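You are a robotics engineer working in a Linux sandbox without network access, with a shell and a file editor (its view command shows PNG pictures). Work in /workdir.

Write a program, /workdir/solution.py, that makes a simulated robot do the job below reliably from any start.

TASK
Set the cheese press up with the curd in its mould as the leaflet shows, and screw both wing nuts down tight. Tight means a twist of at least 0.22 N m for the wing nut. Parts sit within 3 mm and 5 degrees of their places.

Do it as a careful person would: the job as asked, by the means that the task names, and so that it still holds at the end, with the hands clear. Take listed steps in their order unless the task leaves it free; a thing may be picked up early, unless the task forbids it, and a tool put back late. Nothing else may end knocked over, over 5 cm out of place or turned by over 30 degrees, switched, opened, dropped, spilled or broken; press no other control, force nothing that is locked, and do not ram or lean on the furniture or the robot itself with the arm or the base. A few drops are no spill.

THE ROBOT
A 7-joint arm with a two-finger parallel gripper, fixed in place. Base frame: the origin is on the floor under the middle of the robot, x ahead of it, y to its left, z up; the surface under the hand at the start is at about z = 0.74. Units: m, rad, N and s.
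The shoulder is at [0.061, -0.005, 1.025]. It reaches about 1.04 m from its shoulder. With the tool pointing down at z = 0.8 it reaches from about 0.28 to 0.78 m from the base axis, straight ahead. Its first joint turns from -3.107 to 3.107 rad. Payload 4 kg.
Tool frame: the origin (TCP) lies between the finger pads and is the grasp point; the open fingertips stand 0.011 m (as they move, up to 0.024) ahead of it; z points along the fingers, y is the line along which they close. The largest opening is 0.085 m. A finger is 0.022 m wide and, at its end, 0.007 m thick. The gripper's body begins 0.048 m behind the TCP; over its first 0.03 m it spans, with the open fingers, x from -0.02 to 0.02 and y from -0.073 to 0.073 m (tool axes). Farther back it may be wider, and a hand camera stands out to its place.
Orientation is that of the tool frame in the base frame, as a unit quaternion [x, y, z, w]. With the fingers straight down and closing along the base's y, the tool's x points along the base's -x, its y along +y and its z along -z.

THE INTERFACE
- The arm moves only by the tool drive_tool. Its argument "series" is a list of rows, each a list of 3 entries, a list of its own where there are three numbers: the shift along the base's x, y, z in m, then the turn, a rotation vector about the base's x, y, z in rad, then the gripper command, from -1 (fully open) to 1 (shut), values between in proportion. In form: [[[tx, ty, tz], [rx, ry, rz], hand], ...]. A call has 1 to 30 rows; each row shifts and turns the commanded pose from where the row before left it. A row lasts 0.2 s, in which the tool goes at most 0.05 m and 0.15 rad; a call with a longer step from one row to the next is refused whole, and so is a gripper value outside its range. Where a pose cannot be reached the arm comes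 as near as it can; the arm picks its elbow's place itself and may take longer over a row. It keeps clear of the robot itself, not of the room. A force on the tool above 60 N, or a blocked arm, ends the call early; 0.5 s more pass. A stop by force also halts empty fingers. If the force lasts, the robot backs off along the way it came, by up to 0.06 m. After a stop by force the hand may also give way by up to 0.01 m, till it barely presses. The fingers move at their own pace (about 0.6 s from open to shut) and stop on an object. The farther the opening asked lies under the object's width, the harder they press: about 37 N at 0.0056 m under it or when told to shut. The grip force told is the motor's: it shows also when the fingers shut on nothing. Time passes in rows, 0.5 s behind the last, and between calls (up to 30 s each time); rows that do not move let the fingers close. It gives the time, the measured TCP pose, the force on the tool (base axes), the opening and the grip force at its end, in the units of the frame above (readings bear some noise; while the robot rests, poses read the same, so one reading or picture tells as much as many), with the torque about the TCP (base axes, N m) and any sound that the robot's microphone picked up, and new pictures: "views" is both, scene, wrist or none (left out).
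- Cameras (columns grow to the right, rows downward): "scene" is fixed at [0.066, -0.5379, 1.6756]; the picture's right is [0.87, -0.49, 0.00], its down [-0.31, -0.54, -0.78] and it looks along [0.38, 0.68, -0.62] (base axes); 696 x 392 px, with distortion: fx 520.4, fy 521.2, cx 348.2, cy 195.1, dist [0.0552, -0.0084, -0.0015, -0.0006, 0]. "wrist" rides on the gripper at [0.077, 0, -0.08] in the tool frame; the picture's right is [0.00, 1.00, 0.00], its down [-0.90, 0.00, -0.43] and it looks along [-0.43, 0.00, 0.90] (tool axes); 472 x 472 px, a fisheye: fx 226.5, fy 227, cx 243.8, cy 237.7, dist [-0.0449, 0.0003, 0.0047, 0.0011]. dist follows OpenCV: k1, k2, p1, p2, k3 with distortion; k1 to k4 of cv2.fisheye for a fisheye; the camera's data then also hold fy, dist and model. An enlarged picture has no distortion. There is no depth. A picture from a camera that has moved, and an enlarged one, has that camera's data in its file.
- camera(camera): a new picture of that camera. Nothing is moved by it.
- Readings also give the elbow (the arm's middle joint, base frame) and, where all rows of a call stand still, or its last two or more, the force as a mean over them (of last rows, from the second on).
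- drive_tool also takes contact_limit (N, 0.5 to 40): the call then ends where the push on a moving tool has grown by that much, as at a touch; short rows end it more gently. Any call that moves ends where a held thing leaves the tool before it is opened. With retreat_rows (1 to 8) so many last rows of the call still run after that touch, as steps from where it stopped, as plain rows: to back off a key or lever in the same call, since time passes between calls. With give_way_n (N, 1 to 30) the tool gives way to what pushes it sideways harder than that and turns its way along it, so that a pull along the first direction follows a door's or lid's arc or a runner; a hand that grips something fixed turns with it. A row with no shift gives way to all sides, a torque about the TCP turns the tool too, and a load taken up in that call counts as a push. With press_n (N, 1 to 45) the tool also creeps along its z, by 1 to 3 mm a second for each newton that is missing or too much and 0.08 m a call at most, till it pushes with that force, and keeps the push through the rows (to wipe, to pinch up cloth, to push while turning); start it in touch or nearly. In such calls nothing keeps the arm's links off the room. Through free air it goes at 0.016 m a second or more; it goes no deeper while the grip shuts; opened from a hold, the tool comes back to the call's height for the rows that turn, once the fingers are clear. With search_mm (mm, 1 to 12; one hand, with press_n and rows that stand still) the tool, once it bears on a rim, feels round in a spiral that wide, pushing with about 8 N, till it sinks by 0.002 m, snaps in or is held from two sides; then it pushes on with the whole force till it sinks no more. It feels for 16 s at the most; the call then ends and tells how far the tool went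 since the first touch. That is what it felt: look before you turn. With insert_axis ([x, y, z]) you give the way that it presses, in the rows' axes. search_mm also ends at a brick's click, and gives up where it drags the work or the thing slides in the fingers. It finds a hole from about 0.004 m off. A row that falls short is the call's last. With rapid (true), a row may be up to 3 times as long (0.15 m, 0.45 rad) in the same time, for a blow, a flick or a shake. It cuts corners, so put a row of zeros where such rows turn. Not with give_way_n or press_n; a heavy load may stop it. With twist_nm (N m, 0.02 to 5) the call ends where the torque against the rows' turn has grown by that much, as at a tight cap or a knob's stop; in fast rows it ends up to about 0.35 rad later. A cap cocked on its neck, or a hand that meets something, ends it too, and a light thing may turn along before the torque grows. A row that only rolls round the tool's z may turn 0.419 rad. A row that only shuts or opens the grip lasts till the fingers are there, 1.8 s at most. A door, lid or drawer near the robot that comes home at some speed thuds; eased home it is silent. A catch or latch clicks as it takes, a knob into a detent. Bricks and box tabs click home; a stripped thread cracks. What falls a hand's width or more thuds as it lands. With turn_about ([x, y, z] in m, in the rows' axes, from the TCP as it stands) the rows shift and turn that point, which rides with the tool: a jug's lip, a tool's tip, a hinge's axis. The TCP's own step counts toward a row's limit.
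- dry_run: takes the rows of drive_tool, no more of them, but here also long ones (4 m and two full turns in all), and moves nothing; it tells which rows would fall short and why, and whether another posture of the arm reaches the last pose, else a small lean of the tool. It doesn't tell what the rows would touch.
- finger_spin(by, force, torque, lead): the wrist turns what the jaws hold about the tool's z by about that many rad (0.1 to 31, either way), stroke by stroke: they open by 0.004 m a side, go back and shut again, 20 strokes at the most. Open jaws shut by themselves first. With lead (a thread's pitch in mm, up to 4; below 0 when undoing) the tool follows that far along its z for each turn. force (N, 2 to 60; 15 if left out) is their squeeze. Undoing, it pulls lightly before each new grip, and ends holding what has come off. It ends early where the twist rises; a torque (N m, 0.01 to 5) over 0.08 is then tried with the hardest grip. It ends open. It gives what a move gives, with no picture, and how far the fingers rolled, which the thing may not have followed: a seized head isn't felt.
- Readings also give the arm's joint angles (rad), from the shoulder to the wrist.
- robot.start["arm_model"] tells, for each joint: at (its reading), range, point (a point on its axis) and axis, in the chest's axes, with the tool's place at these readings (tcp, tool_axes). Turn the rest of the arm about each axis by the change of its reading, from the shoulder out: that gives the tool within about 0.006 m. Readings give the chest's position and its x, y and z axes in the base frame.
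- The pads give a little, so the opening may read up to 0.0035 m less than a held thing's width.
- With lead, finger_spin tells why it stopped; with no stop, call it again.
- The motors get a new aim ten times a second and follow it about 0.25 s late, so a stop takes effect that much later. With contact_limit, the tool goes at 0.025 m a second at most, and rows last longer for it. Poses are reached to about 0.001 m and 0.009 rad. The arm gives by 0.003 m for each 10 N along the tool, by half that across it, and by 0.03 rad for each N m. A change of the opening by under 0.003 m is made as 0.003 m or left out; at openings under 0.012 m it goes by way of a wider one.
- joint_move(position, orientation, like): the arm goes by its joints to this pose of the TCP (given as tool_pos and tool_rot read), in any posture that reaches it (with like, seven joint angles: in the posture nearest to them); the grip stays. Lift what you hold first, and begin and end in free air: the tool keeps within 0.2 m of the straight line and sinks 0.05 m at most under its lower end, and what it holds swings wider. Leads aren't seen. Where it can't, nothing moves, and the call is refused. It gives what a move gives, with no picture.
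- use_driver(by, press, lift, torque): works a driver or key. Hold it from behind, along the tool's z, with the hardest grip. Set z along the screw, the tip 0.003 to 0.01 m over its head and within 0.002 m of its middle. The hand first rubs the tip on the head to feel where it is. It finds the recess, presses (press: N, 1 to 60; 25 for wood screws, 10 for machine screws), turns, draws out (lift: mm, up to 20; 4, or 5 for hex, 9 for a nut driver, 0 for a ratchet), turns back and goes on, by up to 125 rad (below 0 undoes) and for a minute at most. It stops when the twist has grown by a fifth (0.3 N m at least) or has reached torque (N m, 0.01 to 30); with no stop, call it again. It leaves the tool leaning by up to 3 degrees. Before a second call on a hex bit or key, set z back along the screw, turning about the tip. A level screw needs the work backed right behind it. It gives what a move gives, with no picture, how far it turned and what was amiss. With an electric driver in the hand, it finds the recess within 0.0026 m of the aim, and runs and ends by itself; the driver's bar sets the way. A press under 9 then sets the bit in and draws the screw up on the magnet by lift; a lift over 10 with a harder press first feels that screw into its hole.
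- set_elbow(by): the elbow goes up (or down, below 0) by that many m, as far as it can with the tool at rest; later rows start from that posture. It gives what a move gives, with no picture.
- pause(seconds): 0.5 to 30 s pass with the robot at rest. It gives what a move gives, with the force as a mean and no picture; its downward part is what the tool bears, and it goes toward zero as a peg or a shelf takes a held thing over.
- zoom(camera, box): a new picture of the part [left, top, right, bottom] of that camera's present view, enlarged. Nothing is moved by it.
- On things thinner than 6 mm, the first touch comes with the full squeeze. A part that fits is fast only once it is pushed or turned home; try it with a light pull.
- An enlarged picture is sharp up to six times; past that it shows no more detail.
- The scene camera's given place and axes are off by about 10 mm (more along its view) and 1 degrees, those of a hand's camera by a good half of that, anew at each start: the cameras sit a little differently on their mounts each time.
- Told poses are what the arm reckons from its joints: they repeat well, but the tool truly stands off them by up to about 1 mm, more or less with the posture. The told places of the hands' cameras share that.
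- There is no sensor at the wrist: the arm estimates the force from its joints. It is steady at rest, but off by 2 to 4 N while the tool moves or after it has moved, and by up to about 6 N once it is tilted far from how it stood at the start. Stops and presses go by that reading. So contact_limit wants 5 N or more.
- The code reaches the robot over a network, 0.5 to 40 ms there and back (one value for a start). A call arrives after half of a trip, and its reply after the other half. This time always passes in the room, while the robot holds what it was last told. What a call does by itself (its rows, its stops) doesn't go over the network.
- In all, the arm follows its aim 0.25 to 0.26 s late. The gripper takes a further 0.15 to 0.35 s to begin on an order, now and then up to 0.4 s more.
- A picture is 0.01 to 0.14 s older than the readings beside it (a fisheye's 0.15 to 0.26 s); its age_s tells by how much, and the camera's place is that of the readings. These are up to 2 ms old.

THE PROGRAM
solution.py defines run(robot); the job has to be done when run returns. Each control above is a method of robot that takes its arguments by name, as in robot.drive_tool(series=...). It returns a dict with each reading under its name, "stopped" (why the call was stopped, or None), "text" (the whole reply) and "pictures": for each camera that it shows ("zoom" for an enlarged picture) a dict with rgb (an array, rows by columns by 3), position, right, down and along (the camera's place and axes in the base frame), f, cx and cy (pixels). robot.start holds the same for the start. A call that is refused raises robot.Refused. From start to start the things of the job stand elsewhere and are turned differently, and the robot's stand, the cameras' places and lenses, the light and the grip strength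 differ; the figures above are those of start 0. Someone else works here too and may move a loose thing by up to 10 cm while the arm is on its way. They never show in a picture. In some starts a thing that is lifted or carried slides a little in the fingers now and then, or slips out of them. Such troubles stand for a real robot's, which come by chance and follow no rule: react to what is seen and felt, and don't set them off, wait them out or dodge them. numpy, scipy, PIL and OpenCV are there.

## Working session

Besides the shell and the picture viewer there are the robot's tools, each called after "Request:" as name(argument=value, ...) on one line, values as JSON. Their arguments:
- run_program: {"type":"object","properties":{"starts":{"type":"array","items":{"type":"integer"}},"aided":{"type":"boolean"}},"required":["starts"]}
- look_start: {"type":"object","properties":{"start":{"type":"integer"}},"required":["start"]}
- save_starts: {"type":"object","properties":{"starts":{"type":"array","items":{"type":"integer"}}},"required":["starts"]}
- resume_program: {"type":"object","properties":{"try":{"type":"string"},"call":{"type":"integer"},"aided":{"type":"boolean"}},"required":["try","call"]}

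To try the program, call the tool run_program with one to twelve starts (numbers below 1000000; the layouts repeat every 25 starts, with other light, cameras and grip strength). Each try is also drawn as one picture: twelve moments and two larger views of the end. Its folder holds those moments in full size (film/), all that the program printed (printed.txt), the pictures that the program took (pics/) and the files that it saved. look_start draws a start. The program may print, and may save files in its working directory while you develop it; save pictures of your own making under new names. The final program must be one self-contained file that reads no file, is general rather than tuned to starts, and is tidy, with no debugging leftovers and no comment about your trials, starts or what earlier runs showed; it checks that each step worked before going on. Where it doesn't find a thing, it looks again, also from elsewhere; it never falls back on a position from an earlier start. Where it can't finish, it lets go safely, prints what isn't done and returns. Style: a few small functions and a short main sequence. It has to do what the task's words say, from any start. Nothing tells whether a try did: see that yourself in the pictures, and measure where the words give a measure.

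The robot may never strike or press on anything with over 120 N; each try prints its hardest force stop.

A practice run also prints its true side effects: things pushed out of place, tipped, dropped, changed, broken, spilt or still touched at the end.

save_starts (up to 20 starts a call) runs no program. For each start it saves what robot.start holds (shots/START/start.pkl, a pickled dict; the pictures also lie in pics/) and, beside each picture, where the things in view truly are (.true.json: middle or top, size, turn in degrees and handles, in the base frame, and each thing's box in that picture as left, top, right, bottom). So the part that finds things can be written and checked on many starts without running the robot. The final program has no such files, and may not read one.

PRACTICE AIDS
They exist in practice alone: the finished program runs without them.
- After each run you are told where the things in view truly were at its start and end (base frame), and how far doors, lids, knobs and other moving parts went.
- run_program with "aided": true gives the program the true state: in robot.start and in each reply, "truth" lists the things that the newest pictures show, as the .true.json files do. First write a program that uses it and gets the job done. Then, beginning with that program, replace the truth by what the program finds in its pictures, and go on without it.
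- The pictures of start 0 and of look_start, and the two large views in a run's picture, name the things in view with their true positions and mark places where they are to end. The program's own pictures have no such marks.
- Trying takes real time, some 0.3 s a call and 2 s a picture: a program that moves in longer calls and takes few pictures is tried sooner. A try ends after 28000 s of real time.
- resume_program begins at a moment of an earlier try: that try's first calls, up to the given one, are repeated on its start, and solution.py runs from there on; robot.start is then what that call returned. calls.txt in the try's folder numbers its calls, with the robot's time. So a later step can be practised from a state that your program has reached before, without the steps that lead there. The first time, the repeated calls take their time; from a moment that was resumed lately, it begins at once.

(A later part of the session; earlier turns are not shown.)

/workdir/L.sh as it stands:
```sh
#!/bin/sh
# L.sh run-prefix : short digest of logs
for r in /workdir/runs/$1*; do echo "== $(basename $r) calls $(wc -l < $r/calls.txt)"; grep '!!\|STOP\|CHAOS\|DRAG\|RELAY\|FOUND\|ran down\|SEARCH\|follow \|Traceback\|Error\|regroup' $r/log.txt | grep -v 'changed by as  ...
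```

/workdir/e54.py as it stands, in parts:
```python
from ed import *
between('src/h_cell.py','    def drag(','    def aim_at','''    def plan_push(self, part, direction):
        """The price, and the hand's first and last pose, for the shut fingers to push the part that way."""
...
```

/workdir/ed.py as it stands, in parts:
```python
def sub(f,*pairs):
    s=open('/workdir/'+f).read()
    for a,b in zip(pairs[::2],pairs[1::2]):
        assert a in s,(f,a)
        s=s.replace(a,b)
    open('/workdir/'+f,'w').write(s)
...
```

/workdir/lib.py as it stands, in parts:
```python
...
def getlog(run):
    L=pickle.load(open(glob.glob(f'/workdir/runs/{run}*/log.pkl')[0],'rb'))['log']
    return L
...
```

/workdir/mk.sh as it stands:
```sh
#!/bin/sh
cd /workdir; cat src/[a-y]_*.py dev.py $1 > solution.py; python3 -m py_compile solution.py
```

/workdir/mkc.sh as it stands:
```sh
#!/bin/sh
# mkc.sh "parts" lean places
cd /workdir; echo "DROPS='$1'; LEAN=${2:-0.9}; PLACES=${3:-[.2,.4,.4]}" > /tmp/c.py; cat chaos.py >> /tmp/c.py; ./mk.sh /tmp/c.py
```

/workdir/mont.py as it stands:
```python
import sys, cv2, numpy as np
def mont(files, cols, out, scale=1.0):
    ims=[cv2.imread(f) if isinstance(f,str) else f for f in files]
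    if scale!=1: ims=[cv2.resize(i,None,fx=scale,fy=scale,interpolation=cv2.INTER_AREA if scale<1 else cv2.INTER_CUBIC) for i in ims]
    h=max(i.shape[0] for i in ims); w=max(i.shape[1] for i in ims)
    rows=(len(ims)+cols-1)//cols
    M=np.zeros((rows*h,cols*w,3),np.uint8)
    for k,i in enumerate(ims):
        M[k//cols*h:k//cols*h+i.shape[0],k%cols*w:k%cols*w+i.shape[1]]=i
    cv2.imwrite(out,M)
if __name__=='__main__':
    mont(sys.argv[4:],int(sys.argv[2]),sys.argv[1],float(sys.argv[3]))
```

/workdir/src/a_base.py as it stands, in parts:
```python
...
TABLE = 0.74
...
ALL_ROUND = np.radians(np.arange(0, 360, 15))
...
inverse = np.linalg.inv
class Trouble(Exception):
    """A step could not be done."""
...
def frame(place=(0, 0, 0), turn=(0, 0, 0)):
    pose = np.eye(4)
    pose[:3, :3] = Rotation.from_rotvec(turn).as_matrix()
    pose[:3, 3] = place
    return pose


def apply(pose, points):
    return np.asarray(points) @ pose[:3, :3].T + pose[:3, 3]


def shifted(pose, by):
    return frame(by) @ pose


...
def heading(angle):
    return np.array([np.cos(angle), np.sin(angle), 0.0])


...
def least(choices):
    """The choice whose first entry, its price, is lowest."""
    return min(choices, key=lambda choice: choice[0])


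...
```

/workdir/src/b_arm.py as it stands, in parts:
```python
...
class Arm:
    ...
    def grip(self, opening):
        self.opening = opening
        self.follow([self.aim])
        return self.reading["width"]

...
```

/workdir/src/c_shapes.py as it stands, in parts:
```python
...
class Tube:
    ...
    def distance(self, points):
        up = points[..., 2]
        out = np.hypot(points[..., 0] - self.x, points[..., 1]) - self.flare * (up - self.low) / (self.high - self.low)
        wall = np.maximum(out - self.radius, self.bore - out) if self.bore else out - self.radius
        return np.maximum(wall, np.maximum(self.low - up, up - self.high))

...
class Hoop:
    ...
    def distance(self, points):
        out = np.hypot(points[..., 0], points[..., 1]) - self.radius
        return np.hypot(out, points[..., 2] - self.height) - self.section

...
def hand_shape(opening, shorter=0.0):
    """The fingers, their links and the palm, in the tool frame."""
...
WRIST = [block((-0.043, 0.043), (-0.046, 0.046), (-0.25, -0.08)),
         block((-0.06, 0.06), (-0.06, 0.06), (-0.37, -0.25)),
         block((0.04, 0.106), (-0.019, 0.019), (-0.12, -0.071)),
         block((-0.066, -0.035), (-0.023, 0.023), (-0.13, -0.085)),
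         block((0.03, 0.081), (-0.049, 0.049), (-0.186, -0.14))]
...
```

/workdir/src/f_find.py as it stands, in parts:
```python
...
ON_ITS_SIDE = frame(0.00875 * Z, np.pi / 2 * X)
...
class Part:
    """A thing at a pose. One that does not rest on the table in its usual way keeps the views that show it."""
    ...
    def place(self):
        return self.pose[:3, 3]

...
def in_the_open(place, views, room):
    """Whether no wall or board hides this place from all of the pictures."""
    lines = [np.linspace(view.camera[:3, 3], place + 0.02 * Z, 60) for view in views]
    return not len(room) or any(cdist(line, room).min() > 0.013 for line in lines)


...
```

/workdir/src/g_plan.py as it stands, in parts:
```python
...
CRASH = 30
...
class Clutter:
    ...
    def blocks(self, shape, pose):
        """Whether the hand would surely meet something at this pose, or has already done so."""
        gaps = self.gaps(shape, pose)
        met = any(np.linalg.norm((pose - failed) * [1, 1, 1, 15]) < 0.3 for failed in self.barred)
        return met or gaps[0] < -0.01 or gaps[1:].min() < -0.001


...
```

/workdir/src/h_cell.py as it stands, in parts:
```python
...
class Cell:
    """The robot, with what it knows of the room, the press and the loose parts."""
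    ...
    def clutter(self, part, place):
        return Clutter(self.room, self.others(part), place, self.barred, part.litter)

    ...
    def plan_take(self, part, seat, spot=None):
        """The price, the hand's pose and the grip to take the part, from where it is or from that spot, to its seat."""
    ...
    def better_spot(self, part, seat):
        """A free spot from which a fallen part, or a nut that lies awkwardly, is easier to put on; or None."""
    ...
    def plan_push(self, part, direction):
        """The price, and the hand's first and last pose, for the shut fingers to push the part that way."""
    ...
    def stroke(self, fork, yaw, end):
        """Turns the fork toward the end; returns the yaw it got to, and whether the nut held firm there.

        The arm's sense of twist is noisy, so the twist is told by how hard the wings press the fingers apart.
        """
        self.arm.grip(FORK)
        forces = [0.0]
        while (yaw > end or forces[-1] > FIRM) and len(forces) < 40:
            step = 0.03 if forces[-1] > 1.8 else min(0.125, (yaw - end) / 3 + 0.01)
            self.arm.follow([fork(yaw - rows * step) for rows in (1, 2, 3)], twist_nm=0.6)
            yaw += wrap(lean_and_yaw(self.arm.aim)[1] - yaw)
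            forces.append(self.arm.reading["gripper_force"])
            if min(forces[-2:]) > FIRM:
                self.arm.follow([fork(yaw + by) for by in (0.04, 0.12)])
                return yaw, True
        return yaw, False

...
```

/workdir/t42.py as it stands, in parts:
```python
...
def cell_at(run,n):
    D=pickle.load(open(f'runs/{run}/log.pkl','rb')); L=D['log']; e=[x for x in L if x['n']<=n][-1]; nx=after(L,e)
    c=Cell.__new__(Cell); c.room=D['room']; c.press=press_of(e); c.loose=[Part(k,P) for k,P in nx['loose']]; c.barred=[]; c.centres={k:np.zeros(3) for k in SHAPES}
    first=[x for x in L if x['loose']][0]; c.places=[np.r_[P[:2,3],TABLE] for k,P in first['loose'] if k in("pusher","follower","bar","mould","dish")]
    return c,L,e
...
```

```bash
cd /workdir && export OMP_NUM_THREADS=1; cat > t44.py <<'EOF'
from t42 import *
def cell2(run,n):
    c,L,e=cell_at(run,n); first=[x for x in L if len(x['loose'])>8][0]; c.places=[np.r_[P[:2,3],TABLE] for k,P in first['loose'] if k in("pusher","follower","bar","mould","dish")]; return c
def blocked(c,part,seat):
    spot=c.better_spot(part,seat); price,take,grip=c.plan_take(part,seat if spot is None else spot)
    return take is None or c.clutter(part,part.place).blocks(hand_shape(grip.wide)+WRIST,take),price
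def trial(c,part,side=-1):
    seat=c.seat(part.name,side*(part.name in('nut','washer'))); s='%s %s'%(part.name,apply(inverse(c.press.pose),apply(part.pose,part.middle))[:2]*1e3)+' room %.0f'%(cdist([part.place],c.room).min()*1e3)
    for k in range(3):
        b,p=blocked(c,part,seat); s+=' | %s %.0f'%(b,p)
        if not b: break
        t=time.process_time(); price,a,z=least(c.plan_push(part,d) for d in ALL_ROUND); s+=' push %.0f %s lean %.0f (%.0fs)'%(price,(z-a)[:2,3]*1e3,np.degrees(np.arccos(-a[2,2])),time.process_time()-t)
        if price>CRASH: break
        part.pose=shifted(part.pose,.83*(z-a)[:3,3])
    return k or b,s
if __name__=='__main__':
    c=cell2('046_start132',571); print(trial(c,min([p for p in c.loose if p.name=='nut'],key=lambda p:abs(p.place[1]-.14)))[1])
    r=np.random.default_rng(int(sys.argv[1])); n=0; keep=list(c.loose); t0=time.time()
    while time.time()-t0<400:
        name=r.choice(['nut','nut','washer']); pose=frame(c.press.place+r.uniform(.08,.25)*heading(r.uniform(0,7)),r.uniform(0,7)*Z)@(ON_ITS_SIDE if name=='nut' else np.eye(4)); part=Part(name,pose); P=apply(pose,part.points)
        if min(distance(o.shape,o.pose,P).min() for o in [c.press]+keep)<.001 or cdist(P,c.room).min()<.012 or not in_the_open(part.place,[type('V',(),dict(camera=frame([.4,.25,1.1])))],c.room): continue
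        c.loose=keep+[part]; n+=1; k,s=trial(c,part)
        if k: print(n,s,flush=True)
    print(n)
EOF
(python3 t44.py 1 > /tmp/a.txt &  python3 t44.py 2 > /tmp/b.txt; wait); cat /tmp/a.txt; tail -n +2 /tmp/b.txt
```

```text
nut [-126.25   57.81] room 172 | True 38 push -6 [-57.96 -15.53] lean 34 (9s) | False 1
7 washer [-47.3  -77.35] room 28 | True 55 push 154 [  0. -60.] lean 17 (9s)
29 nut [-225.62   16.51] room 113 | True 42 push -12 [30.   51.96] lean 34 (10s) | False 1
31 nut [ 40.93 -83.42] room 36 | True 63 push 119 [ 0. 60.] lean 17 (9s)
33 washer [ 33.89 -76.93] room 30 | True 77 push 131 [  0. -60.] lean 17 (9s)
45 nut [-128.95   53.13] room 168 | True 37 push -1 [ 42.43 -42.43] lean 34 (10s) | False 1
49 nut [-125.35  -39.64] room 75 | True 48 push 4 [-57.96 -15.53] lean 34 (9s) | True 87 push -12 [ 42.43 -42.43] lean 34 (9s) | False 2
61 nut [126.02  33.02] room 132 | True 46 push -3 [51.96 30.  ] lean 34 (9s) | False 21
77 nut [-123.57   65.89] room 164 | True 37 push -7 [ 42.43 -42.43] lean 34 (10s) | False 1
88 nut [103.35  87.08] room 188 | True 35 push -10 [-51.96 -30.  ] lean 17 (9s) | False 0
88
13 nut [-138.15  147.92] room 254 | True 104 push -7 [-30.    51.96] lean 34 (8s) | False 1
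36 nut [-136.98   21.88] room 136 | True 75 push -12 [ 42.43 -42.43] lean 34 (10s) | False 4
43 nut [28.8  96.07] room 203 | True 45 push -8 [-42.43 -42.43] lean 34 (10s) | False 1
55 washer [114.44  -7.  ] room 102 | True 81 push 75 [30.   51.96] lean 34 (9s)
56 nut [117.08 -39.8 ] room 60 | True 112 push 76 [57.96 15.53] lean 34 (8s)
59 nut [-188.49   94.67] room 185 | True 39 push -7 [-42.43 -42.43] lean 34 (9s) | False 0
70 nut [-215.31  104.56] room 208 | True 40 push -7 [-42.43 -42.43] lean 34 (8s) | False 1
73 nut [122.89  63.99] room 162 | True 35 push -11 [15.53 57.96] lean 34 (9s) | False 1
84 nut [220.68 122.07] room 136 | True 35 push -12 [15.53 57.96] lean 34 (8s) | False 0
87
```

```bash
cd /workdir && cat >> /tmp/st.py <<'EOF'
_push=Cell.push; NP=[0]
def push(c,p):
    NP[0]+=1
    if NP[0]>2: raise Trouble('enough')
    _push(c,p)
Cell.push=push
EOF
./mk.sh /tmp/st.py
```

```text
(no output)
```

Request:
resume_program(try="046_start132", call=571, aided=true)

```text
start 132: the program ran to its end; ended at 1960 s after 519 calls; force stops 0; side effects: none; picture: runs/050_start132/film.png
truly, at the start (base frame, m): press base middle [0.585, 0.269, 0.816], turned -87.0 degrees; whey dish middle [0.595, 0.48, 0.751], turned -101.0 degrees; cheese mould middle [0.455, 0.545, 0.77], turned -12.0 degrees; curd middle [0.439, 0.459, 0.764], turned 48.0 degrees; follower disc middle [0.608, 0.076, 0.758], turned -169.0 degrees; pusher block middle [0.632, -0.007, 0.758], turned -140.0 degrees; press bar middle [0.398, 0.298, 0.749], turned -61.0 degrees; thick washer middle [0.433, 0.094, 0.744], turned -145.0 degrees; thick washer middle [0.454, 0.036, 0.744], turned -26.0 degrees; wing nut middle [0.495, 0.121, 0.748], turned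 -165.0 degrees; wing nut middle [0.535, 0.044, 0.748], turned -70.0 degrees; curd board middle [0.383, 0.45, 0.744], turned 90.0 degrees
truly, at the end (base frame, m): press base middle [0.585, 0.269, 0.816], turned -88.0 degrees; whey dish middle [0.584, 0.27, 0.773], turned -160.0 degrees; cheese mould middle [0.583, 0.27, 0.799], turned 111.0 degrees; follower disc middle [0.583, 0.27, 0.825], turned 118.0 degrees; pusher block middle [0.584, 0.27, 0.837], turned 146.0 degrees; press bar middle [0.584, 0.269, 0.864], turned 92.0 degrees; thick washer middle [0.586, 0.198, 0.877], turned 152.0 degrees; thick washer middle [0.583, 0.342, 0.877], turned 32.0 degrees; wing nut middle [0.587, 0.197, 0.892], turned 172.0 degrees; wing nut middle [0.583, 0.341, 0.892], turned 169.0 degrees; cheese press leaflet middle [0.789, 0.268, 0.873], turned -89.0 degrees; curd board middle [0.389, 0.459, 0.744], turned 91.0 degrees
truly, parts that move: blue mailer left inner wall turns from 90 (shut) to 0 (open) degrees: -0 at the start, -0 to -0 on the way, -0 at the end; blue mailer left wall top turns from 90 (shut) to 0 (open) degrees: -0 at the start, -0 to -0 on the way, -0 at the end
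the nut lay too close to something; trying again
The press is set up and both wing nuts are tight.
cpu 263
```

```bash
cd /workdir && r=$(ls -d runs/* | tail -1); W=200 ./L.sh $(basename $r); grep 'stroke \|plan \|ran down' $r/log.txt | cut -c1-400
```

```text
== 050_start132 calls 1090
 21 FOUND nut usual base 0.38 nut 0.66 fallen 0.66 (83 s) [521.5 141.9 748.6] err [0.8 0.1 0.6] tilt 90/90
 21   RELAY [39.8 29.8 74.9] up 0.0
 28 DRAG nut [521.5 141.9 748.6] 34/-88
 28 !! take the nut lay too close to something 0.05  [([0.532, 0.14, 0.748], 90), ([0.535, 0.044, 0.748], 90)]
 51 FOUND nut usual base 0.37 nut 0.67 fallen 0.67 (83 s) [489.6 134.4 748.6] err [-0.1  0.3  0.6] tilt 90/90
271   RELAY [39.8 29.8 74.9] up 0.0
 21   plan nut price 37.84 take 16/-25 w 41
 51   plan nut price 2.76 take 12/-27 w 41
 55   plan nut price 2.68 take 12/-28 w 41
264   stroke 3.76 0.68 True 0.1/-0.09/22 0.6/0.00/22 0.1/-0.05/22 0.8/0.02/22 0.7/-0.06/22 1.3/0.04/22 0.0/-0.22/20 7.5/0.24/20 2.0/0.21/22 18.6/0.55/25 18.3/0.67/25
266   ran down True [([0.585, 0.269, 0.816], -87.0), ([0.588, 0.197, 0.9], -162.0), ([0.535, 0.044, 0.748], -70.0)]
271   plan nut price 0.00 take 0/15 w 41
275   plan nut price 0.00 take 0/15 w 41
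292   plan nut price 1.95 take 36/-129 w 41
298   plan nut price 1.95 take 36/-129 w 41
511   stroke 3.76 0.36 True 0.1/-0.08/22 0.5/-0.13/22 0.6/0.15/22 0.7/0.02/22 1.0/-0.14/22 0.5/0.04/22 1.1/0.10/22 11.8/0.50/21 13.1/0.41/22 0.1/-0.01/25 5.7/0.20/20 22.6/0.65/23 6.5/0.15/25 17.4/0.49/25 16.9/0.74/25
513   ran down True [([0.585, 0.269, 0.816], -87.0), ([0.588, 0.197, 0.892], 172.0), ([0.582, 0.341, 0.9], -163.0)]
```

```bash
cd /workdir && python3 - <<'EOF'
from ed import *
sub('src/h_cell.py','step = 0.03 if forces[-1] > 1.8 else','step = 0.03 if max(forces[-3:]) > 1.8 else')
EOF
awk 'length>120 {print FILENAME":"FNR}' src/*.py; rm -rf src_050; cp -r src src_050; ./mkc.sh "dish mould follower pusher" 0.5 "[.3,.35,.35]"
```

```text
(no output)
```

Request:
run_program(starts=[125,129,134,136], aided=true)

```text
start 125: the program ran to its end; ended at 2294 s after 1241 calls; force stops 0; side effects: none; picture: runs/051_start125/film.png
truly, at the start (base frame, m): press base middle [0.631, 0.327, 0.816], turned 69.0 degrees; whey dish middle [0.654, 0.563, 0.751], turned 24.0 degrees; cheese mould middle [0.531, 0.499, 0.77], turned 93.0 degrees; curd middle [0.53, 0.576, 0.759], turned 83.0 degrees; follower disc middle [0.663, 0.083, 0.758], turned -93.0 degrees; pusher block middle [0.747, 0.079, 0.758], turned 134.0 degrees; press bar middle [0.445, 0.359, 0.749], turned -131.0 degrees; thick washer middle [0.504, 0.23, 0.744], turned 14.0 degrees; thick washer middle [0.43, 0.23, 0.744], turned -140.0 degrees; wing nut middle [0.705, 0.149, 0.748], turned -6.0 degrees; wing nut middle [0.579, 0.175, 0.748], turned -180.0 degrees; curd board middle [0.433, 0.5, 0.744], turned 90.0 degrees
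truly, at the end (base frame, m): press base middle [0.629, 0.328, 0.816], turned 67.0 degrees; whey dish middle [0.63, 0.329, 0.773], turned -90.0 degrees; cheese mould middle [0.63, 0.331, 0.802], turned 68.0 degrees; follower disc middle [0.629, 0.329, 0.825], turned 88.0 degrees; pusher block middle [0.63, 0.329, 0.837], turned -93.0 degrees; press bar middle [0.63, 0.328, 0.864], turned -114.0 degrees; thick washer middle [0.6, 0.263, 0.877], turned 6.0 degrees; thick washer middle [0.658, 0.393, 0.877], turned -177.0 degrees; wing nut middle [0.601, 0.262, 0.892], turned 175.0 degrees; wing nut middle [0.658, 0.394, 0.892], turned 44.0 degrees; cheese press leaflet middle [0.851, 0.341, 0.873], turned -91.0 degrees; curd board middle [0.433, 0.5, 0.744], turned 90.0 degrees
truly, parts that move: blue mailer left inner wall turns from 90 (shut) to 0 (open) degrees: -0 at the start, -0 to -0 on the way, -0 at the end; blue mailer left wall top turns from 90 (shut) to 0 (open) degrees: -0 at the start, -0 to -0 on the way, -0 at the end
the dish has left the fingers; trying again
the mould has left the fingers; trying again
the mould has left the fingers; trying again
the mould has left the fingers; trying again
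the follower has left the fingers; trying again
the pusher has left the fingers; trying again
The press is set up and both wing nuts are tight.
cpu 652

start 129: the program ran to its end; ended at 1929 s after 1037 calls; force stops 0; side effects: none; picture: runs/051_start129/film.png
truly, at the start (base frame, m): press base middle [0.579, 0.312, 0.816], turned -69.0 degrees; whey dish middle [0.632, 0.601, 0.751], turned -8.0 degrees; cheese mould middle [0.544, 0.476, 0.77], turned 163.0 degrees; curd middle [0.474, 0.595, 0.759], turned 136.0 degrees; follower disc middle [0.689, 0.074, 0.758], turned -88.0 degrees; pusher block middle [0.711, 0.341, 0.758], turned 78.0 degrees; press bar middle [0.442, 0.281, 0.749], turned 98.0 degrees; thick washer middle [0.574, 0.1, 0.744], turned 103.0 degrees; thick washer middle [0.391, 0.151, 0.744], turned -32.0 degrees; wing nut middle [0.504, 0.132, 0.748], turned -24.0 degrees; wing nut middle [0.403, 0.076, 0.748], turned -104.0 degrees; tea towel middle [0.57, -0.107, 0.76], its own corners [[0.41, -0.119, 0.741], [0.56, -0.169, 0.741], [0.665, -0.022, 0.741], [0.613, -0.061, 0.768]], 20% lying open; blue mailer left inner wall middle [0.509, -0.303, 0.741], turned to -0.0 degrees (shut 90.0, open 0.0)
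truly, at the end (base frame, m): press base middle [0.579, 0.312, 0.816], turned -69.0 degrees; whey dish middle [0.58, 0.311, 0.773], turned -45.0 degrees; cheese mould middle [0.58, 0.311, 0.799], turned 149.0 degrees; follower disc middle [0.58, 0.312, 0.825], turned 82.0 degrees; pusher block middle [0.581, 0.312, 0.837], turned 25.0 degrees; press bar middle [0.58, 0.312, 0.864], turned -69.0 degrees; thick washer middle [0.605, 0.245, 0.877], turned 94.0 degrees; thick washer middle [0.554, 0.378, 0.877], turned 154.0 degrees; wing nut middle [0.605, 0.245, 0.892], turned 166.0 degrees; wing nut middle [0.554, 0.379, 0.892], turned -172.0 degrees; curd board middle [0.433, 0.5, 0.744], turned 90.0 degrees; cheese press leaflet middle [0.847, 0.33, 0.873], turned -90.0 degrees
truly, parts that move: blue mailer left inner wall turns from 90 (shut) to 0 (open) degrees: -0 at the start, -0 to -0 on the way, -0 at the end; blue mailer left wall top turns from 90 (shut) to 0 (open) degrees: -0 at the start, -0 to -0 on the way, -0 at the end; blue mailer left back ear turns from 90 (shut) to 0 (open) degrees: 0 at the start, 0 to 0 on the way, 0 at the end
the dish has left the fingers; trying again
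the mould has left the fingers; trying again
the follower has left the fingers; trying again
the pusher has left the fingers; trying again
The press is set up and both wing nuts are tight.
cpu 603

start 134: the program ran to its end; ended at 1014 s after 445 calls; force stops 0; side effects: none; picture: runs/051_start134/film.png
truly, at the start (base frame, m): press base middle [0.312, -0.576, 0.816], turned 180.0 degrees; whey dish middle [0.487, -0.667, 0.751], turned 179.0 degrees; cheese mould middle [0.399, -0.45, 0.77], turned 157.0 degrees; curd middle [0.468, -0.545, 0.759], turned -112.0 degrees; follower disc middle [0.251, -0.702, 0.758], turned 98.0 degrees; pusher block middle [0.319, -0.464, 0.758], turned 21.0 degrees; press bar middle [0.579, -0.478, 0.749], turned 94.0 degrees; thick washer middle [0.174, -0.577, 0.744], turned -161.0 degrees; thick washer middle [0.295, -0.405, 0.744], turned 2.0 degrees; wing nut middle [0.065, -0.481, 0.748], turned 145.0 degrees; wing nut middle [0.071, -0.384, 0.748], turned -19.0 degrees; tea towel middle [-0.107, -0.569, 0.76], its own corners [[-0.119, -0.41, 0.741], [-0.169, -0.56, 0.741], [-0.022, -0.665, 0.741], [-0.061, -0.613, 0.768]], 20% lying open; curd board middle [0.5, -0.433, 0.744], turned 0.0 degrees
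truly, at the end (base frame, m): press base middle [0.312, -0.576, 0.816], turned 180.0 degrees; whey dish middle [0.312, -0.576, 0.773], turned -162.0 degrees; cheese mould middle [0.311, -0.457, 0.804], turned 127.0 degrees; curd middle [0.468, -0.545, 0.759], turned -112.0 degrees; follower disc middle [0.251, -0.702, 0.758], turned 98.0 degrees; pusher block middle [0.314, -0.469, 0.758], turned 23.0 degrees; press bar middle [0.579, -0.478, 0.749], turned 94.0 degrees; thick washer middle [0.174, -0.577, 0.744], turned -161.0 degrees; thick washer middle [0.295, -0.405, 0.744], turned 2.0 degrees; wing nut middle [0.065, -0.481, 0.748], turned 145.0 degrees; wing nut middle [0.071, -0.384, 0.748], turned -19.0 degrees
truly, parts that move: blue mailer left inner wall turns from 90 (shut) to 0 (open) degrees: -0 at the start, -0 to -0 on the way, -0 at the end; blue mailer left wall top turns from 90 (shut) to 0 (open) degrees: -0 at the start, -0 to -0 on the way, -0 at the end; blue mailer left outer wall turns from 90 (shut) to 0 (open) degrees: -0 at the start, -0 to -0 on the way, -0 at the end; blue mailer left back ear turns from 90 (shut) to 0 (open) degrees: 0 at the start, 0 to 0 on the way, 0 at the end
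the dish has left the fingers; trying again
the mould is out of the fingers' reach; trying again
the mould has left the fingers; trying again
the mould is not where it was; trying again
the mould is not where it was; trying again
the mould is not where it was; trying again
the mould is not where it was; trying again
the mould is not where it was; trying again
no mould is to be seen; trying again
the mould is not where it was; trying again
the mould is not where it was; trying again
the mould is not where it was; trying again
the mould is not where it was; trying again
Stopped: the same step failed again and again. Not done: mould, curd, follower, pusher, bar, washer, washer, nut, nut.
cpu 952

start 136: the program ran to its end; ended at 2317 s after 1231 calls; force stops 0; side effects: none; picture: runs/051_start136/film.png
truly, at the start (base frame, m): press base middle [0.576, 0.364, 0.816], turned -18.0 degrees; whey dish middle [0.61, 0.615, 0.751], turned -41.0 degrees; cheese mould middle [0.457, 0.581, 0.77], turned -88.0 degrees; curd middle [0.396, 0.44, 0.765], turned 41.0 degrees; follower disc middle [0.604, 0.106, 0.758], turned 95.0 degrees; pusher block middle [0.537, 0.137, 0.758], turned 98.0 degrees; press bar middle [0.392, 0.273, 0.749], turned -98.0 degrees; thick washer middle [0.522, 0.5, 0.744], turned -40.0 degrees; thick washer middle [0.469, 0.188, 0.744], turned 156.0 degrees; wing nut middle [0.667, 0.183, 0.748], turned -87.0 degrees; wing nut middle [0.381, 0.121, 0.748], turned -124.0 degrees; curd board middle [0.367, 0.484, 0.744], turned 89.0 degrees
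truly, at the end (base frame, m): press base middle [0.575, 0.37, 0.816], turned -25.0 degrees; whey dish middle [0.574, 0.37, 0.773], turned -91.0 degrees; cheese mould middle [0.574, 0.371, 0.799], turned -80.0 degrees; curd middle [0.573, 0.37, 0.788], turned -61.0 degrees; follower disc middle [0.574, 0.372, 0.825], turned -116.0 degrees; pusher block middle [0.574, 0.372, 0.837], turned -58.0 degrees; press bar middle [0.574, 0.37, 0.864], turned -25.0 degrees; thick washer middle [0.639, 0.341, 0.877], turned -93.0 degrees; thick washer middle [0.509, 0.4, 0.877], turned 11.0 degrees; wing nut middle [0.64, 0.34, 0.892], turned 153.0 degrees; wing nut middle [0.509, 0.4, 0.892], turned -176.0 degrees; curd board middle [0.366, 0.484, 0.744], turned 89.0 degrees; cheese press leaflet middle [0.798, 0.38, 0.873], turned -90.0 degrees
truly, parts that move: blue mailer left back ear turns from 90 (shut) to 0 (open) degrees: 0 at the start, 0 to 0 on the way, 0 at the end; blue mailer left lid wing turns from 90 (shut) to 0 (open) degrees: 0 at the start, 0 to 0 on the way, 0 at the end
the dish has left the fingers; trying again
the dish cannot be got at; trying again
the mould has left the fingers; trying again
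the follower has left the fingers; trying again
the pusher has left the fingers; trying again
the bar has left the fingers; trying again
the nut has left the fingers; trying again
the nut is not on the press; trying again
The press is set up and both wing nuts are tight.
cpu 920
```

```bash
cd /workdir; W=130 ./L.sh 051 | grep -v 'has left the fingers\|FOUND [a-z]* usual'; grep -h 'stroke .*True' runs/051*/log.txt | awk '{printf "%s %s", $1,$4; for(i=NF-5;i<=NF;i++) printf " %s",$i; print ""}'; grep -c 'stroke .*False' runs/051*/log.txt
```

```text
== 051_start125 calls 1241
 67 CHAOS dish d 136 h 181
144 CHAOS mould d 10 h 238
172 FOUND mould odd base 0.62 mould 0.20 fallen 0.68 (66 s) [720.7 375.7 753.7] err [-1.4  1.4 -0.9] tilt 32/151
172   RELAY [53.1 50.  74. ] up 1.0
371 CHAOS follower d 12 h 223
399 FOUND follower odd base 0.52 follower 0.18 fallen 0.72 (61 s) [628.7 328.6 831.3] err [0.9 1.1 0.7] tilt 76/77
399   RELAY [66.3  8.4 74. ] up 1.0
495 CHAOS pusher d 115 h 224
523 FOUND pusher odd base 0.55 pusher 0.75 fallen 0.76 (28 s) [707.1 212.2 776.1] err [0.2 1.2 0.1] tilt 180/180
523   RELAY [66.3  8.4 74. ] up 1.0
566 FOUND pusher odd base 0.50 pusher 0.37 fallen 0.54 (25 s) [662.7  67.9 759.6] err [ 0.  -0.  -0.3] tilt 89/90
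566   RELAY [66.3  8.4 74. ] up 1.0
742   RELAY [53.1 50.  74.9] up 0.0
764   RELAY [44.5 36.  74.9] up 0.0
== 051_start129 calls 1037
 69 CHAOS dish d 56 h 204
 93 FOUND dish odd base 0.80 dish 0.58 fallen 0.76 (157 s) [641.9 399.2 749. ] err [ 1.8  0.4 -3.5] tilt 16/20
145 CHAOS mould d 167 h 163
174 FOUND mould odd base 0.62 mould 0.12 fallen 0.69 (82 s) [424.3 437.9 767.7] err [ 1.2  0.4 -0.4] tilt 90/90
174   RELAY [54.5 47.6 74. ] up 1.0
318 CHAOS follower d 123 h 225
346 FOUND follower odd base 0.53 follower 0.67 fallen 0.83 (51 s) [634.4 -75.  747.2] err [ 0.4 -0.6  0.8] tilt 12/13
398 CHAOS pusher d 11 h 224
792   RELAY [44.2 28.1 74.9] up 0.0
== 051_start134 calls 445
 68 CHAOS dish d 12 h 204
 92 FOUND dish odd base 0.66 dish 0.16 fallen 0.82 (165 s) [ 306.4 -576.9  763.6] err [ 0.6  0.5 -0.4] tilt 7/4
136 !! take the mould is out of the fingers' reach 0.92  [([0.399, -0.45, 0.77], 0)]
178 CHAOS mould d 178 h 175
207 FOUND mould odd base 0.67 mould 0.21 fallen 0.41 (70 s) [   1.3 -505.8  765.5] err [-335.9  -62.   -32.4] tilt 78/90
207   RELAY [ 40. -45.  74.] up 1.0
211 !! sight the mould is not where it was 0.01  [([0.311, -0.457, 0.804], 90)]
238 !! sight the mould is not where it was 0.31 mould 0.18 mould 0.28 [([0.311, -0.457, 0.804], 90)]
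259 FOUND mould odd base 0.66 mould 0.23 fallen 0.37 (74 s) [  24.2 -580.   764.2] err [-316.2 -124.8  -34. ] tilt 79/90
259   RELAY [ 40. -45.  74.] up 1.0
263 !! sight the mould is not where it was 0.08  [([0.311, -0.457, 0.804], 90)]
290 !! sight the mould is not where it was 0.33 mould 0.13 mould 0.33 [([0.311, -0.457, 0.804], 90)]
317 !! sight the mould is not where it was 0.23 mould 0.12 mould 0.21 [([0.311, -0.457, 0.804], 90)]
338 !! search no mould is to be seen 0.22 base 0.66 mould 0.21 fallen 0.33 (59 s) [([0.311, -0.457, 0.804], 90)]
357    STOP drive_tool rm can: row 2 (row 2: joint 1 at its end (1 is at the shoulder); short by 0.034 m and 0.0 rad) [-1.3, -0.6,
358 regroup [-1.1  0.2  0.   1.5 -0.   1.5  0. ]
367 !! sight the mould is not where it was 0.25 mould 0.20 mould 0.31 [([0.311, -0.457, 0.804], 90)]
388 FOUND mould odd base 0.67 mould 0.19 fallen 0.41 (59 s) [ -40.  -588.4  769. ] err [-376.4 -139.4  -21.3] tilt 63/90
388   RELAY [ 40. -45.  74.] up 1.0
392 !! sight the mould is not where it was 0.10  [([0.311, -0.457, 0.804], 90)]
414 FOUND mould odd base 0.66 mould 0.15 fallen 0.40 (58 s) [   7.7 -503.3  766.2] err [-329.1  -58.   -28. ] tilt 71/90
418 !! sight the mould is not where it was 0.02  [([0.311, -0.457, 0.804], 90)]
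445 !! sight the mould is not where it was 0.29 mould 0.12 mould 0.23 [([0.311, -0.457, 0.804], 90)]
== 051_start136 calls 1231
 69 CHAOS dish d 18 h 205
 93 FOUND dish odd base 0.63 dish 0.13 fallen 0.72 (164 s) [574.5 368.5 797.4] err [-3.2 -6.9 10.8] tilt 165/5
 93 !! take the dish cannot be got at 0.49  [([0.579, 0.378, 0.776], 5)]
114 FOUND dish odd base 0.66 dish 0.16 fallen 0.81 (149 s) [579.8 377.5 766. ] err [ 0.4 -1.8  0.9] tilt 7/5
167 CHAOS mould d 59 h 239
195 FOUND mould odd base 0.67 mould 0.19 fallen 0.70 (84 s) [691.3 493.1 767.4] err [ 2.1 -0.9 -2. ] tilt 91/90
195   RELAY [45.7 58.  74. ] up 1.0
340 CHAOS follower d 0 h 222
368 FOUND follower odd base 0.56 follower 0.18 fallen 0.81 (54 s) [575.8 363.9 806.3] err [ 0.9 -1.2 -0.7] tilt 0/0
389 CHAOS pusher d 11 h 225
417 FOUND pusher odd base 0.50 pusher 0.31 fallen 0.82 (29 s) [614.  280.8 800.8] err [ 0.5 -1.2 -0.2] tilt 136/134
417   RELAY [60.4 10.5 74. ] up 1.0
458 FOUND pusher odd base 0.58 pusher 0.26 fallen 0.63 (27 s) [610.9  89.3 759.8] err [ 0.3 -1.9 -0. ] tilt 89/90
458   RELAY [60.4 10.5 74. ] up 1.0
678   RELAY [45.7 58.  74.9] up 0.0
951 !! inspect the nut is not on the press 0.43  [([0.641, 0.343, 0.892], 0), ([0.381, 0.121, 0.748], 90)]
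973 FOUND nut odd base 0.37 nut 0.00 fallen 0.56 (71 s) [642.2 341.2 881.2] err [ 1.  -1.7  0.7] tilt 1/0
988   RELAY [39.2 27.2 74.9] up 0.0
1007 0.47 1.3/-0.09/22 19.7/0.35/19 1.3/0.02/24 6.8/0.28/24 19.2/0.75/25 18.7/0.84/25
1234 1.29 0.7/-0.16/25 0.0/-0.02/25 16.3/0.50/23 11.6/0.30/26 18.4/0.81/26 19.3/0.98/26
785 0.34 0.1/0.06/32 0.6/0.16/22 32.5/0.98/23 12.3/0.19/26 16.8/0.47/24 17.6/0.68/24
1030 0.71 8.3/0.20/21 8.6/0.30/22 10.3/0.44/22 10.6/0.26/25 19.5/0.73/24 19.7/0.84/24
944 0.19 10.3/0.34/22 10.7/0.65/22 1.4/-0.02/22 5.0/0.18/23 17.2/0.58/24 17.2/0.71/24
981 0.09 0.91 0.09 True 0.1/0.20/22 17.7/0.59/24 17.7/1.03/25
1224 0.36 0.7/0.02/22 1.0/0.02/22 0.9/0.08/22 0.0/0.23/21 18.1/0.63/24 18.4/0.91/25
runs/051_start125/log.txt:0
runs/051_start129/log.txt:0
runs/051_start134/log.txt:0
runs/051_start136/log.txt:0
```

```bash
cd /workdir && export OMP_NUM_THREADS=1; grep -n '^ *\(1[4-9][0-9]\|2[0-9][0-9]\|3[01][0-9]\) ' runs/051_start125/log.txt | cut -d: -f2- | grep 'FOUND\|seat\|CHAOS\|!!\|set down' | cut -c1-170; sed -n '/^12[0-9]/,/^136/p' runs/051_start134/log.txt | sed 's/; the commanded pose[^[]*//' | cut -c1-200 | tail -8; python3 - <<'EOF'
from lib import *
L=getlog('051_start125')
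print([t for t in L[-1]['truth'] if 'mould' in t['name']])
print([(e['n'],e['stack'][-1]) for e in L if 165<e['n']<300 and not e['stack'][-1].startswith('search')])
L=getlog('051_start129'); print([(e['n'],e['stack'][-1]) for e in L if 165<e['n']<260 and not e['stack'][-1].startswith('search')])
EOF
```

```text
144 CHAOS mould d 10 h 238
151 !! check_hold the mould has left the fingers 0.03  [([0.738, 0.374, 0.78], 151)]
172 FOUND mould odd base 0.62 mould 0.20 fallen 0.68 (66 s) [720.7 375.7 753.7] err [-1.4  1.4 -0.9] tilt 32/151
195 !! check_hold the mould has left the fingers 0.41  [([0.637, 0.56, 0.77], 180)]
217 FOUND mould usual base 0.64 mould 0.80 [637.3 561.6 739.9] err [ 0.2  1.4 -0.1] tilt 0/180
239 !! check_hold the mould has left the fingers 0.44  [([0.637, 0.562, 0.77], 180)]
261 FOUND mould usual base 0.65 mould 0.77 [635.9 563.1 739.8] err [-1.1  1.1 -0.2] tilt 0/180
302   seat 0.92 0.12 [ 1.2 -0.5  0.4] err [0.7 0.2 0.4] tilt 1/180 press err [-0.   0.8  0. ] tilt 0/0
123   seat 0.83 0.02 [-1.   0.7 -0.2] err [-0.4 -0.1 -0.2] tilt 0/0 press err [ 0.4 -0.6 -0. ] tilt 0/0
123 choose mould  err [ 0.6 -0.3 -0.8] tilt 0/0
123   plan mould price 0.07 take 0/52 w 57
127   sight mould 0.71 moved 1.6 err [ 0.7 -0.5  0.8] tilt 0/0
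127   plan mould price 0.07 take 0/52 w 57
132   sight mould 0.70 moved 0.6 err [ 0.7 -0.1  0.3] tilt 0/0
134    STOP drive_tool stopped in row 5: the force on the tool changed by as much as was asked[-2.4, -0.5, 4.0] [0.03, -0.44, -0.2]
136 !! take the mould is out of the fingers' reach 0.92  [([0.399, -0.45, 0.77], 0)]
[{'name': 'cheese mould', 'centre': [0.63, 0.331, 0.802], 'size': [0.057, 0.057, 0.06], 'yaw': 68.0, 'tilt': 173, 'foot_top_z': [0.768, 0.836]}]
[(176, 'sight mould'), (181, 'sight mould'), (186, 'check_hold'), (190, 'check_hold'), (221, 'sight mould'), (226, 'sight mould'), (231, 'check_hold'), (234, 'check_hold'), (265, 'sight mould'), (270, 'sight mould'), (272, 'sight mould'), (278, 'sight mould'), (283, 'check_hold'), (289, 'line_up mould'), (293, 'line_up mould'), (299, 'inspect mould')]
[(178, 'sight mould'), (183, 'sight mould'), (188, 'check_hold'), (219, 'sight mould'), (224, 'sight mould'), (229, 'check_hold'), (234, 'line_up mould'), (238, 'line_up mould'), (244, 'inspect mould'), (247, 'inspect mould'), (252, 'sight curd'), (257, 'sight curd')]
```

```bash
cd /workdir && export OMP_NUM_THREADS=1; cat > t45.py <<'EOF'
from lib import *
ims=[]
for run,n in (('051_start129',219),('051_start129',224),('051_start125',265),('051_start125',270),('051_start129',178),('051_start129',183),('051_start125',176),('051_start125',181)):
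    e=[x for x in getlog(run) if x['n']==n][0]; im=e['pic']['rgb'][...,::-1]; im=(255*(im/255.)**.7).astype(np.uint8)
    ims.append(cv2.resize(im,(380,380),interpolation=cv2.INTER_AREA)); print(n,[(t['tilt']) for t in e['truth'] if 'mould' in t['name']],im.shape)
cv2.imwrite('pics/m.png',np.vstack([np.hstack(ims[:4]),np.hstack(ims[4:])]))
EOF
python3 t45.py
```

```text
219 [0] (472, 472, 3)
224 [0] (472, 472, 3)
265 [] (472, 472, 3)
270 [] (472, 472, 3)
178 [90] (472, 472, 3)
183 [90] (472, 472, 3)
176 [151] (472, 472, 3)
181 [151] (472, 472, 3)
```

View /workdir/pics/m.png

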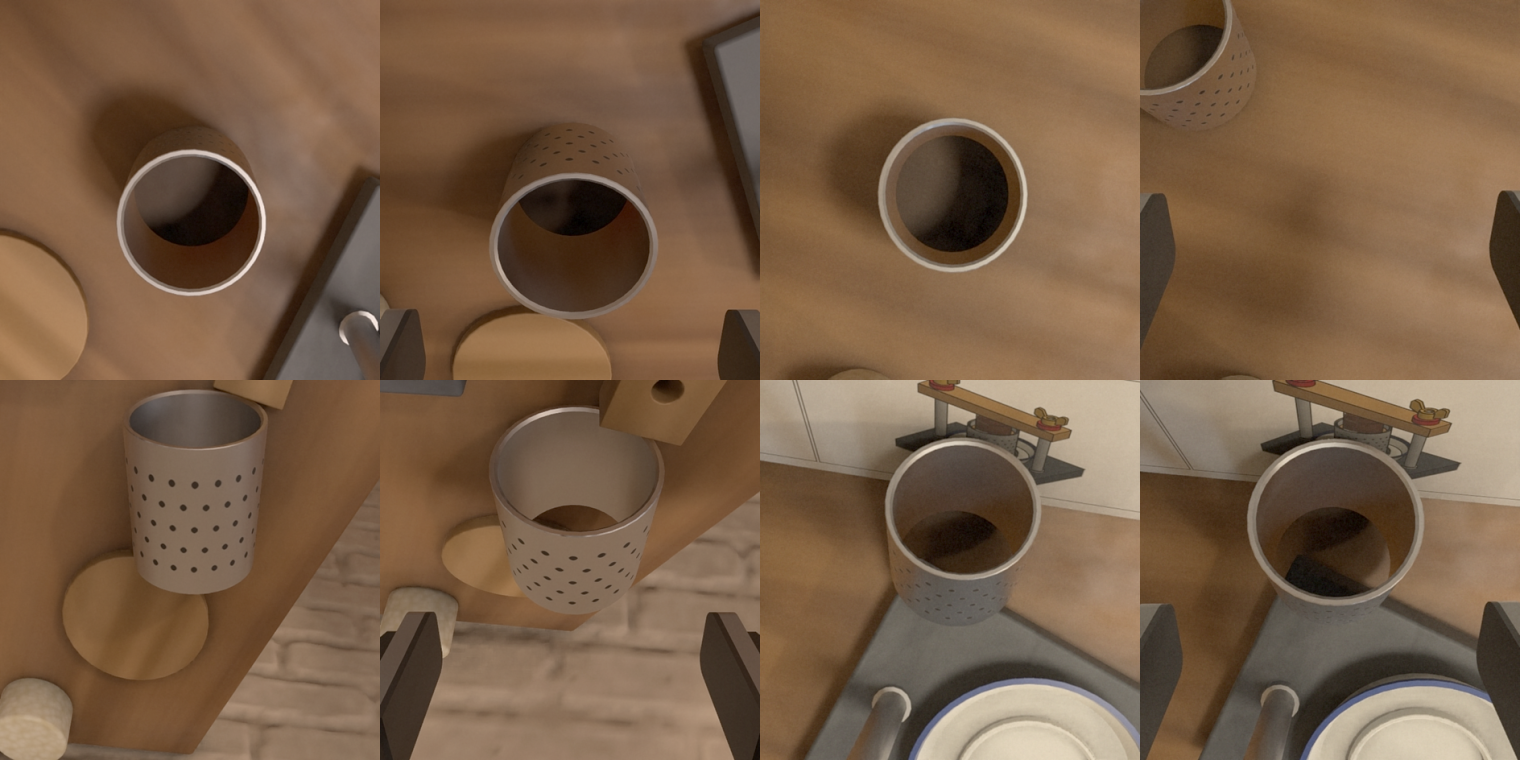

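```bash
cd /workdir && export OMP_NUM_THREADS=1; python3 - <<'EOF'
from lib import *
L=getlog('051_start125'); last=None
for e in L:
    if e['n']<295 or not e['truth']: continue
    T=[(t['centre'],t['tilt']) for t in e['truth'] if 'mould' in t['name']]
    if T and T!=last: print(e['n'],e['stack'][-2:],T,[(t['centre'],t['tilt']) for t in e['truth'] if t['name'] in('curd','follower disc')]); last=T
import glob
for r in sorted(glob.glob('runs/04[3-6]*')+glob.glob('runs/051*')):
    try: L=getlog(r[5:])
    except Exception: continue
    T=[t['tilt'] for e in L[-6:] for t in e['truth'] or [] if 'mould' in t['name']]
    print(r[5:].replace('_start',':'),T[-1:],end=' ')
EOF
sed -n '/^399/,/^4[89][0-9] .*seat/p' runs/051_start125/log.txt | sed 's/; the commanded pose[^[]*//' | cut -c1-150 | grep -v 'sight\|plan'| head -24
```

```text
299 ['install', 'inspect mould'] [([0.631, 0.327, 0.799], 180)] [([0.53, 0.576, 0.759], 0), ([0.663, 0.083, 0.758], 0)]
373 ['install', 'check_hold'] [([0.63, 0.327, 0.799], 180)] [([0.63, 0.328, 0.788], 0), ([0.645, 0.33, 0.835], 77)]
412 ['take follower', 'check_hold'] [([0.632, 0.327, 0.8], 178)] [([0.631, 0.326, 0.788], 0), ([0.644, 0.328, 0.836], 75)]
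415 ['set_down', 'check_hold'] [([0.631, 0.331, 0.802], 173)] [([0.631, 0.333, 0.788], 0), ([0.644, 0.329, 0.857], 75)]
472 ['install', 'inspect follower'] [([0.631, 0.33, 0.802], 173)] [([0.631, 0.332, 0.788], 0), ([0.631, 0.328, 0.825], 0)]
1011 ['screw nut', 'inspect nut'] [([0.63, 0.331, 0.802], 173)] [([0.63, 0.333, 0.788], 0), ([0.63, 0.329, 0.825], 0)]
043:103 [0] 043:75 [0] 043:76 [0] 043:77 [0] 043:79 [0] 043:80 [0] 043:81 [0] 043:82 [0] 043:83 [0] 043:84 [0] 043:85 [0] 043:86 [0] 044:101 [0] 044:106 [0] 044:109 [0] 044:112 [75] 045:102 [0] 045:108 [0] 045:110 [0] 045:112 [0] 046:126 [0] 046:128 [0] 046:130 [0] 046:132 [0] 051:125 [173] 051:129 [0] 051:134 [90] 051:136 [180] 399 FOUND follower odd base 0.52 follower 0.18 fallen 0.72 (61 s) [628.7 328.6 831.3] err [0.9 1.1 0.7] tilt 76/77
399 choose follower  err [0.9 1.1 0.7] tilt 76/77
399   RELAY [66.3  8.4 74. ] up 1.0
412   hold 0.71 slid [0.2 0.4 0.2] [0.6 0.5 2. ] err [2.1 1.6 3.4] tilt 75/75
412   took w 52.9 g 29.2 [ 0.4  1.1 -0.3  0.8  0.3  1.4 -0.5]
413    STOP drive_tool stopped in row 3: the held thing left the tool[-1.6, 0.5, 1.1] [0.03, -0.07, -0.07]
415   hold 0.79 slid [-0.1 -1.3  2.8] [0.  0.  0.1] err [1.6 1.5 2.7] tilt 75/75
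419    STOP drive_tool stopped in row 10: the force on the tool changed by as much as was asked[-0.5, 0.7, 1.3] [-0.12, 0.16, 0.02]
421 set down
443 FOUND follower usual base 0.53 follower 0.73 fallen 0.74 (48 s) [663.   89.2 740.3] err [0.  1.2 0.3] tilt 0/0
443 choose follower  err [0.  1.2 0.3] tilt 0/0
457   hold 0.72 slid [-0.2 -0.9 -0.1] [-0.3  0.  -0. ] err [-0.   1.2  0.5] tilt 0/0
457   took w 17.9 g 22.4 [-0.   0.9 -0.3  1.4  0.4  0.8 -0.5]
462   hold 0.71 slid [0.1 0.5 0.1] [ 0.3 -0.4  0. ] err [-0.5  0.9  0.5] tilt 1/0
462   line 0.70 [  -1.6    1.  -112.7] [ 0.1 -0.7  0. ]
466   hold 0.72 slid [-0.1 -0.1 -0.1] [-0.1  0.2 -0. ] err [-0.5  0.9 -0.1] tilt 0/0
466   line 0.69 [ -0.2  -0.2 -30.7] [0.  0.2 0. ]
470   put 8/24 [ 0.2  1.  -0.7  1.   0.5  1.2  0.1]
475   seat 0.79 0.04 [-0.3  1.3 -0.4] err [-0.1  0.9 -0.4] tilt 0/0 press err [-0.9  0.8 -0. ] tilt 0/0
475 choose pusher  err [0.5 0.8 0. ] tilt 0/0
489   hold 0.74 slid [ 0.8 -0.4  0.4] [0.2 2.3 0. ] err [-0.7  1.  -0.2] tilt 2/0
489   took w 39.5 g 31.6 [-0.3  1.2 -0.8  0.9  0.5  1.1  1. ]
495 CHAOS pusher d 115 h 224
502 !! check_hold the pusher has left the fingers 0.01  [([0.707, 0.211, 0.758], 180)]
```

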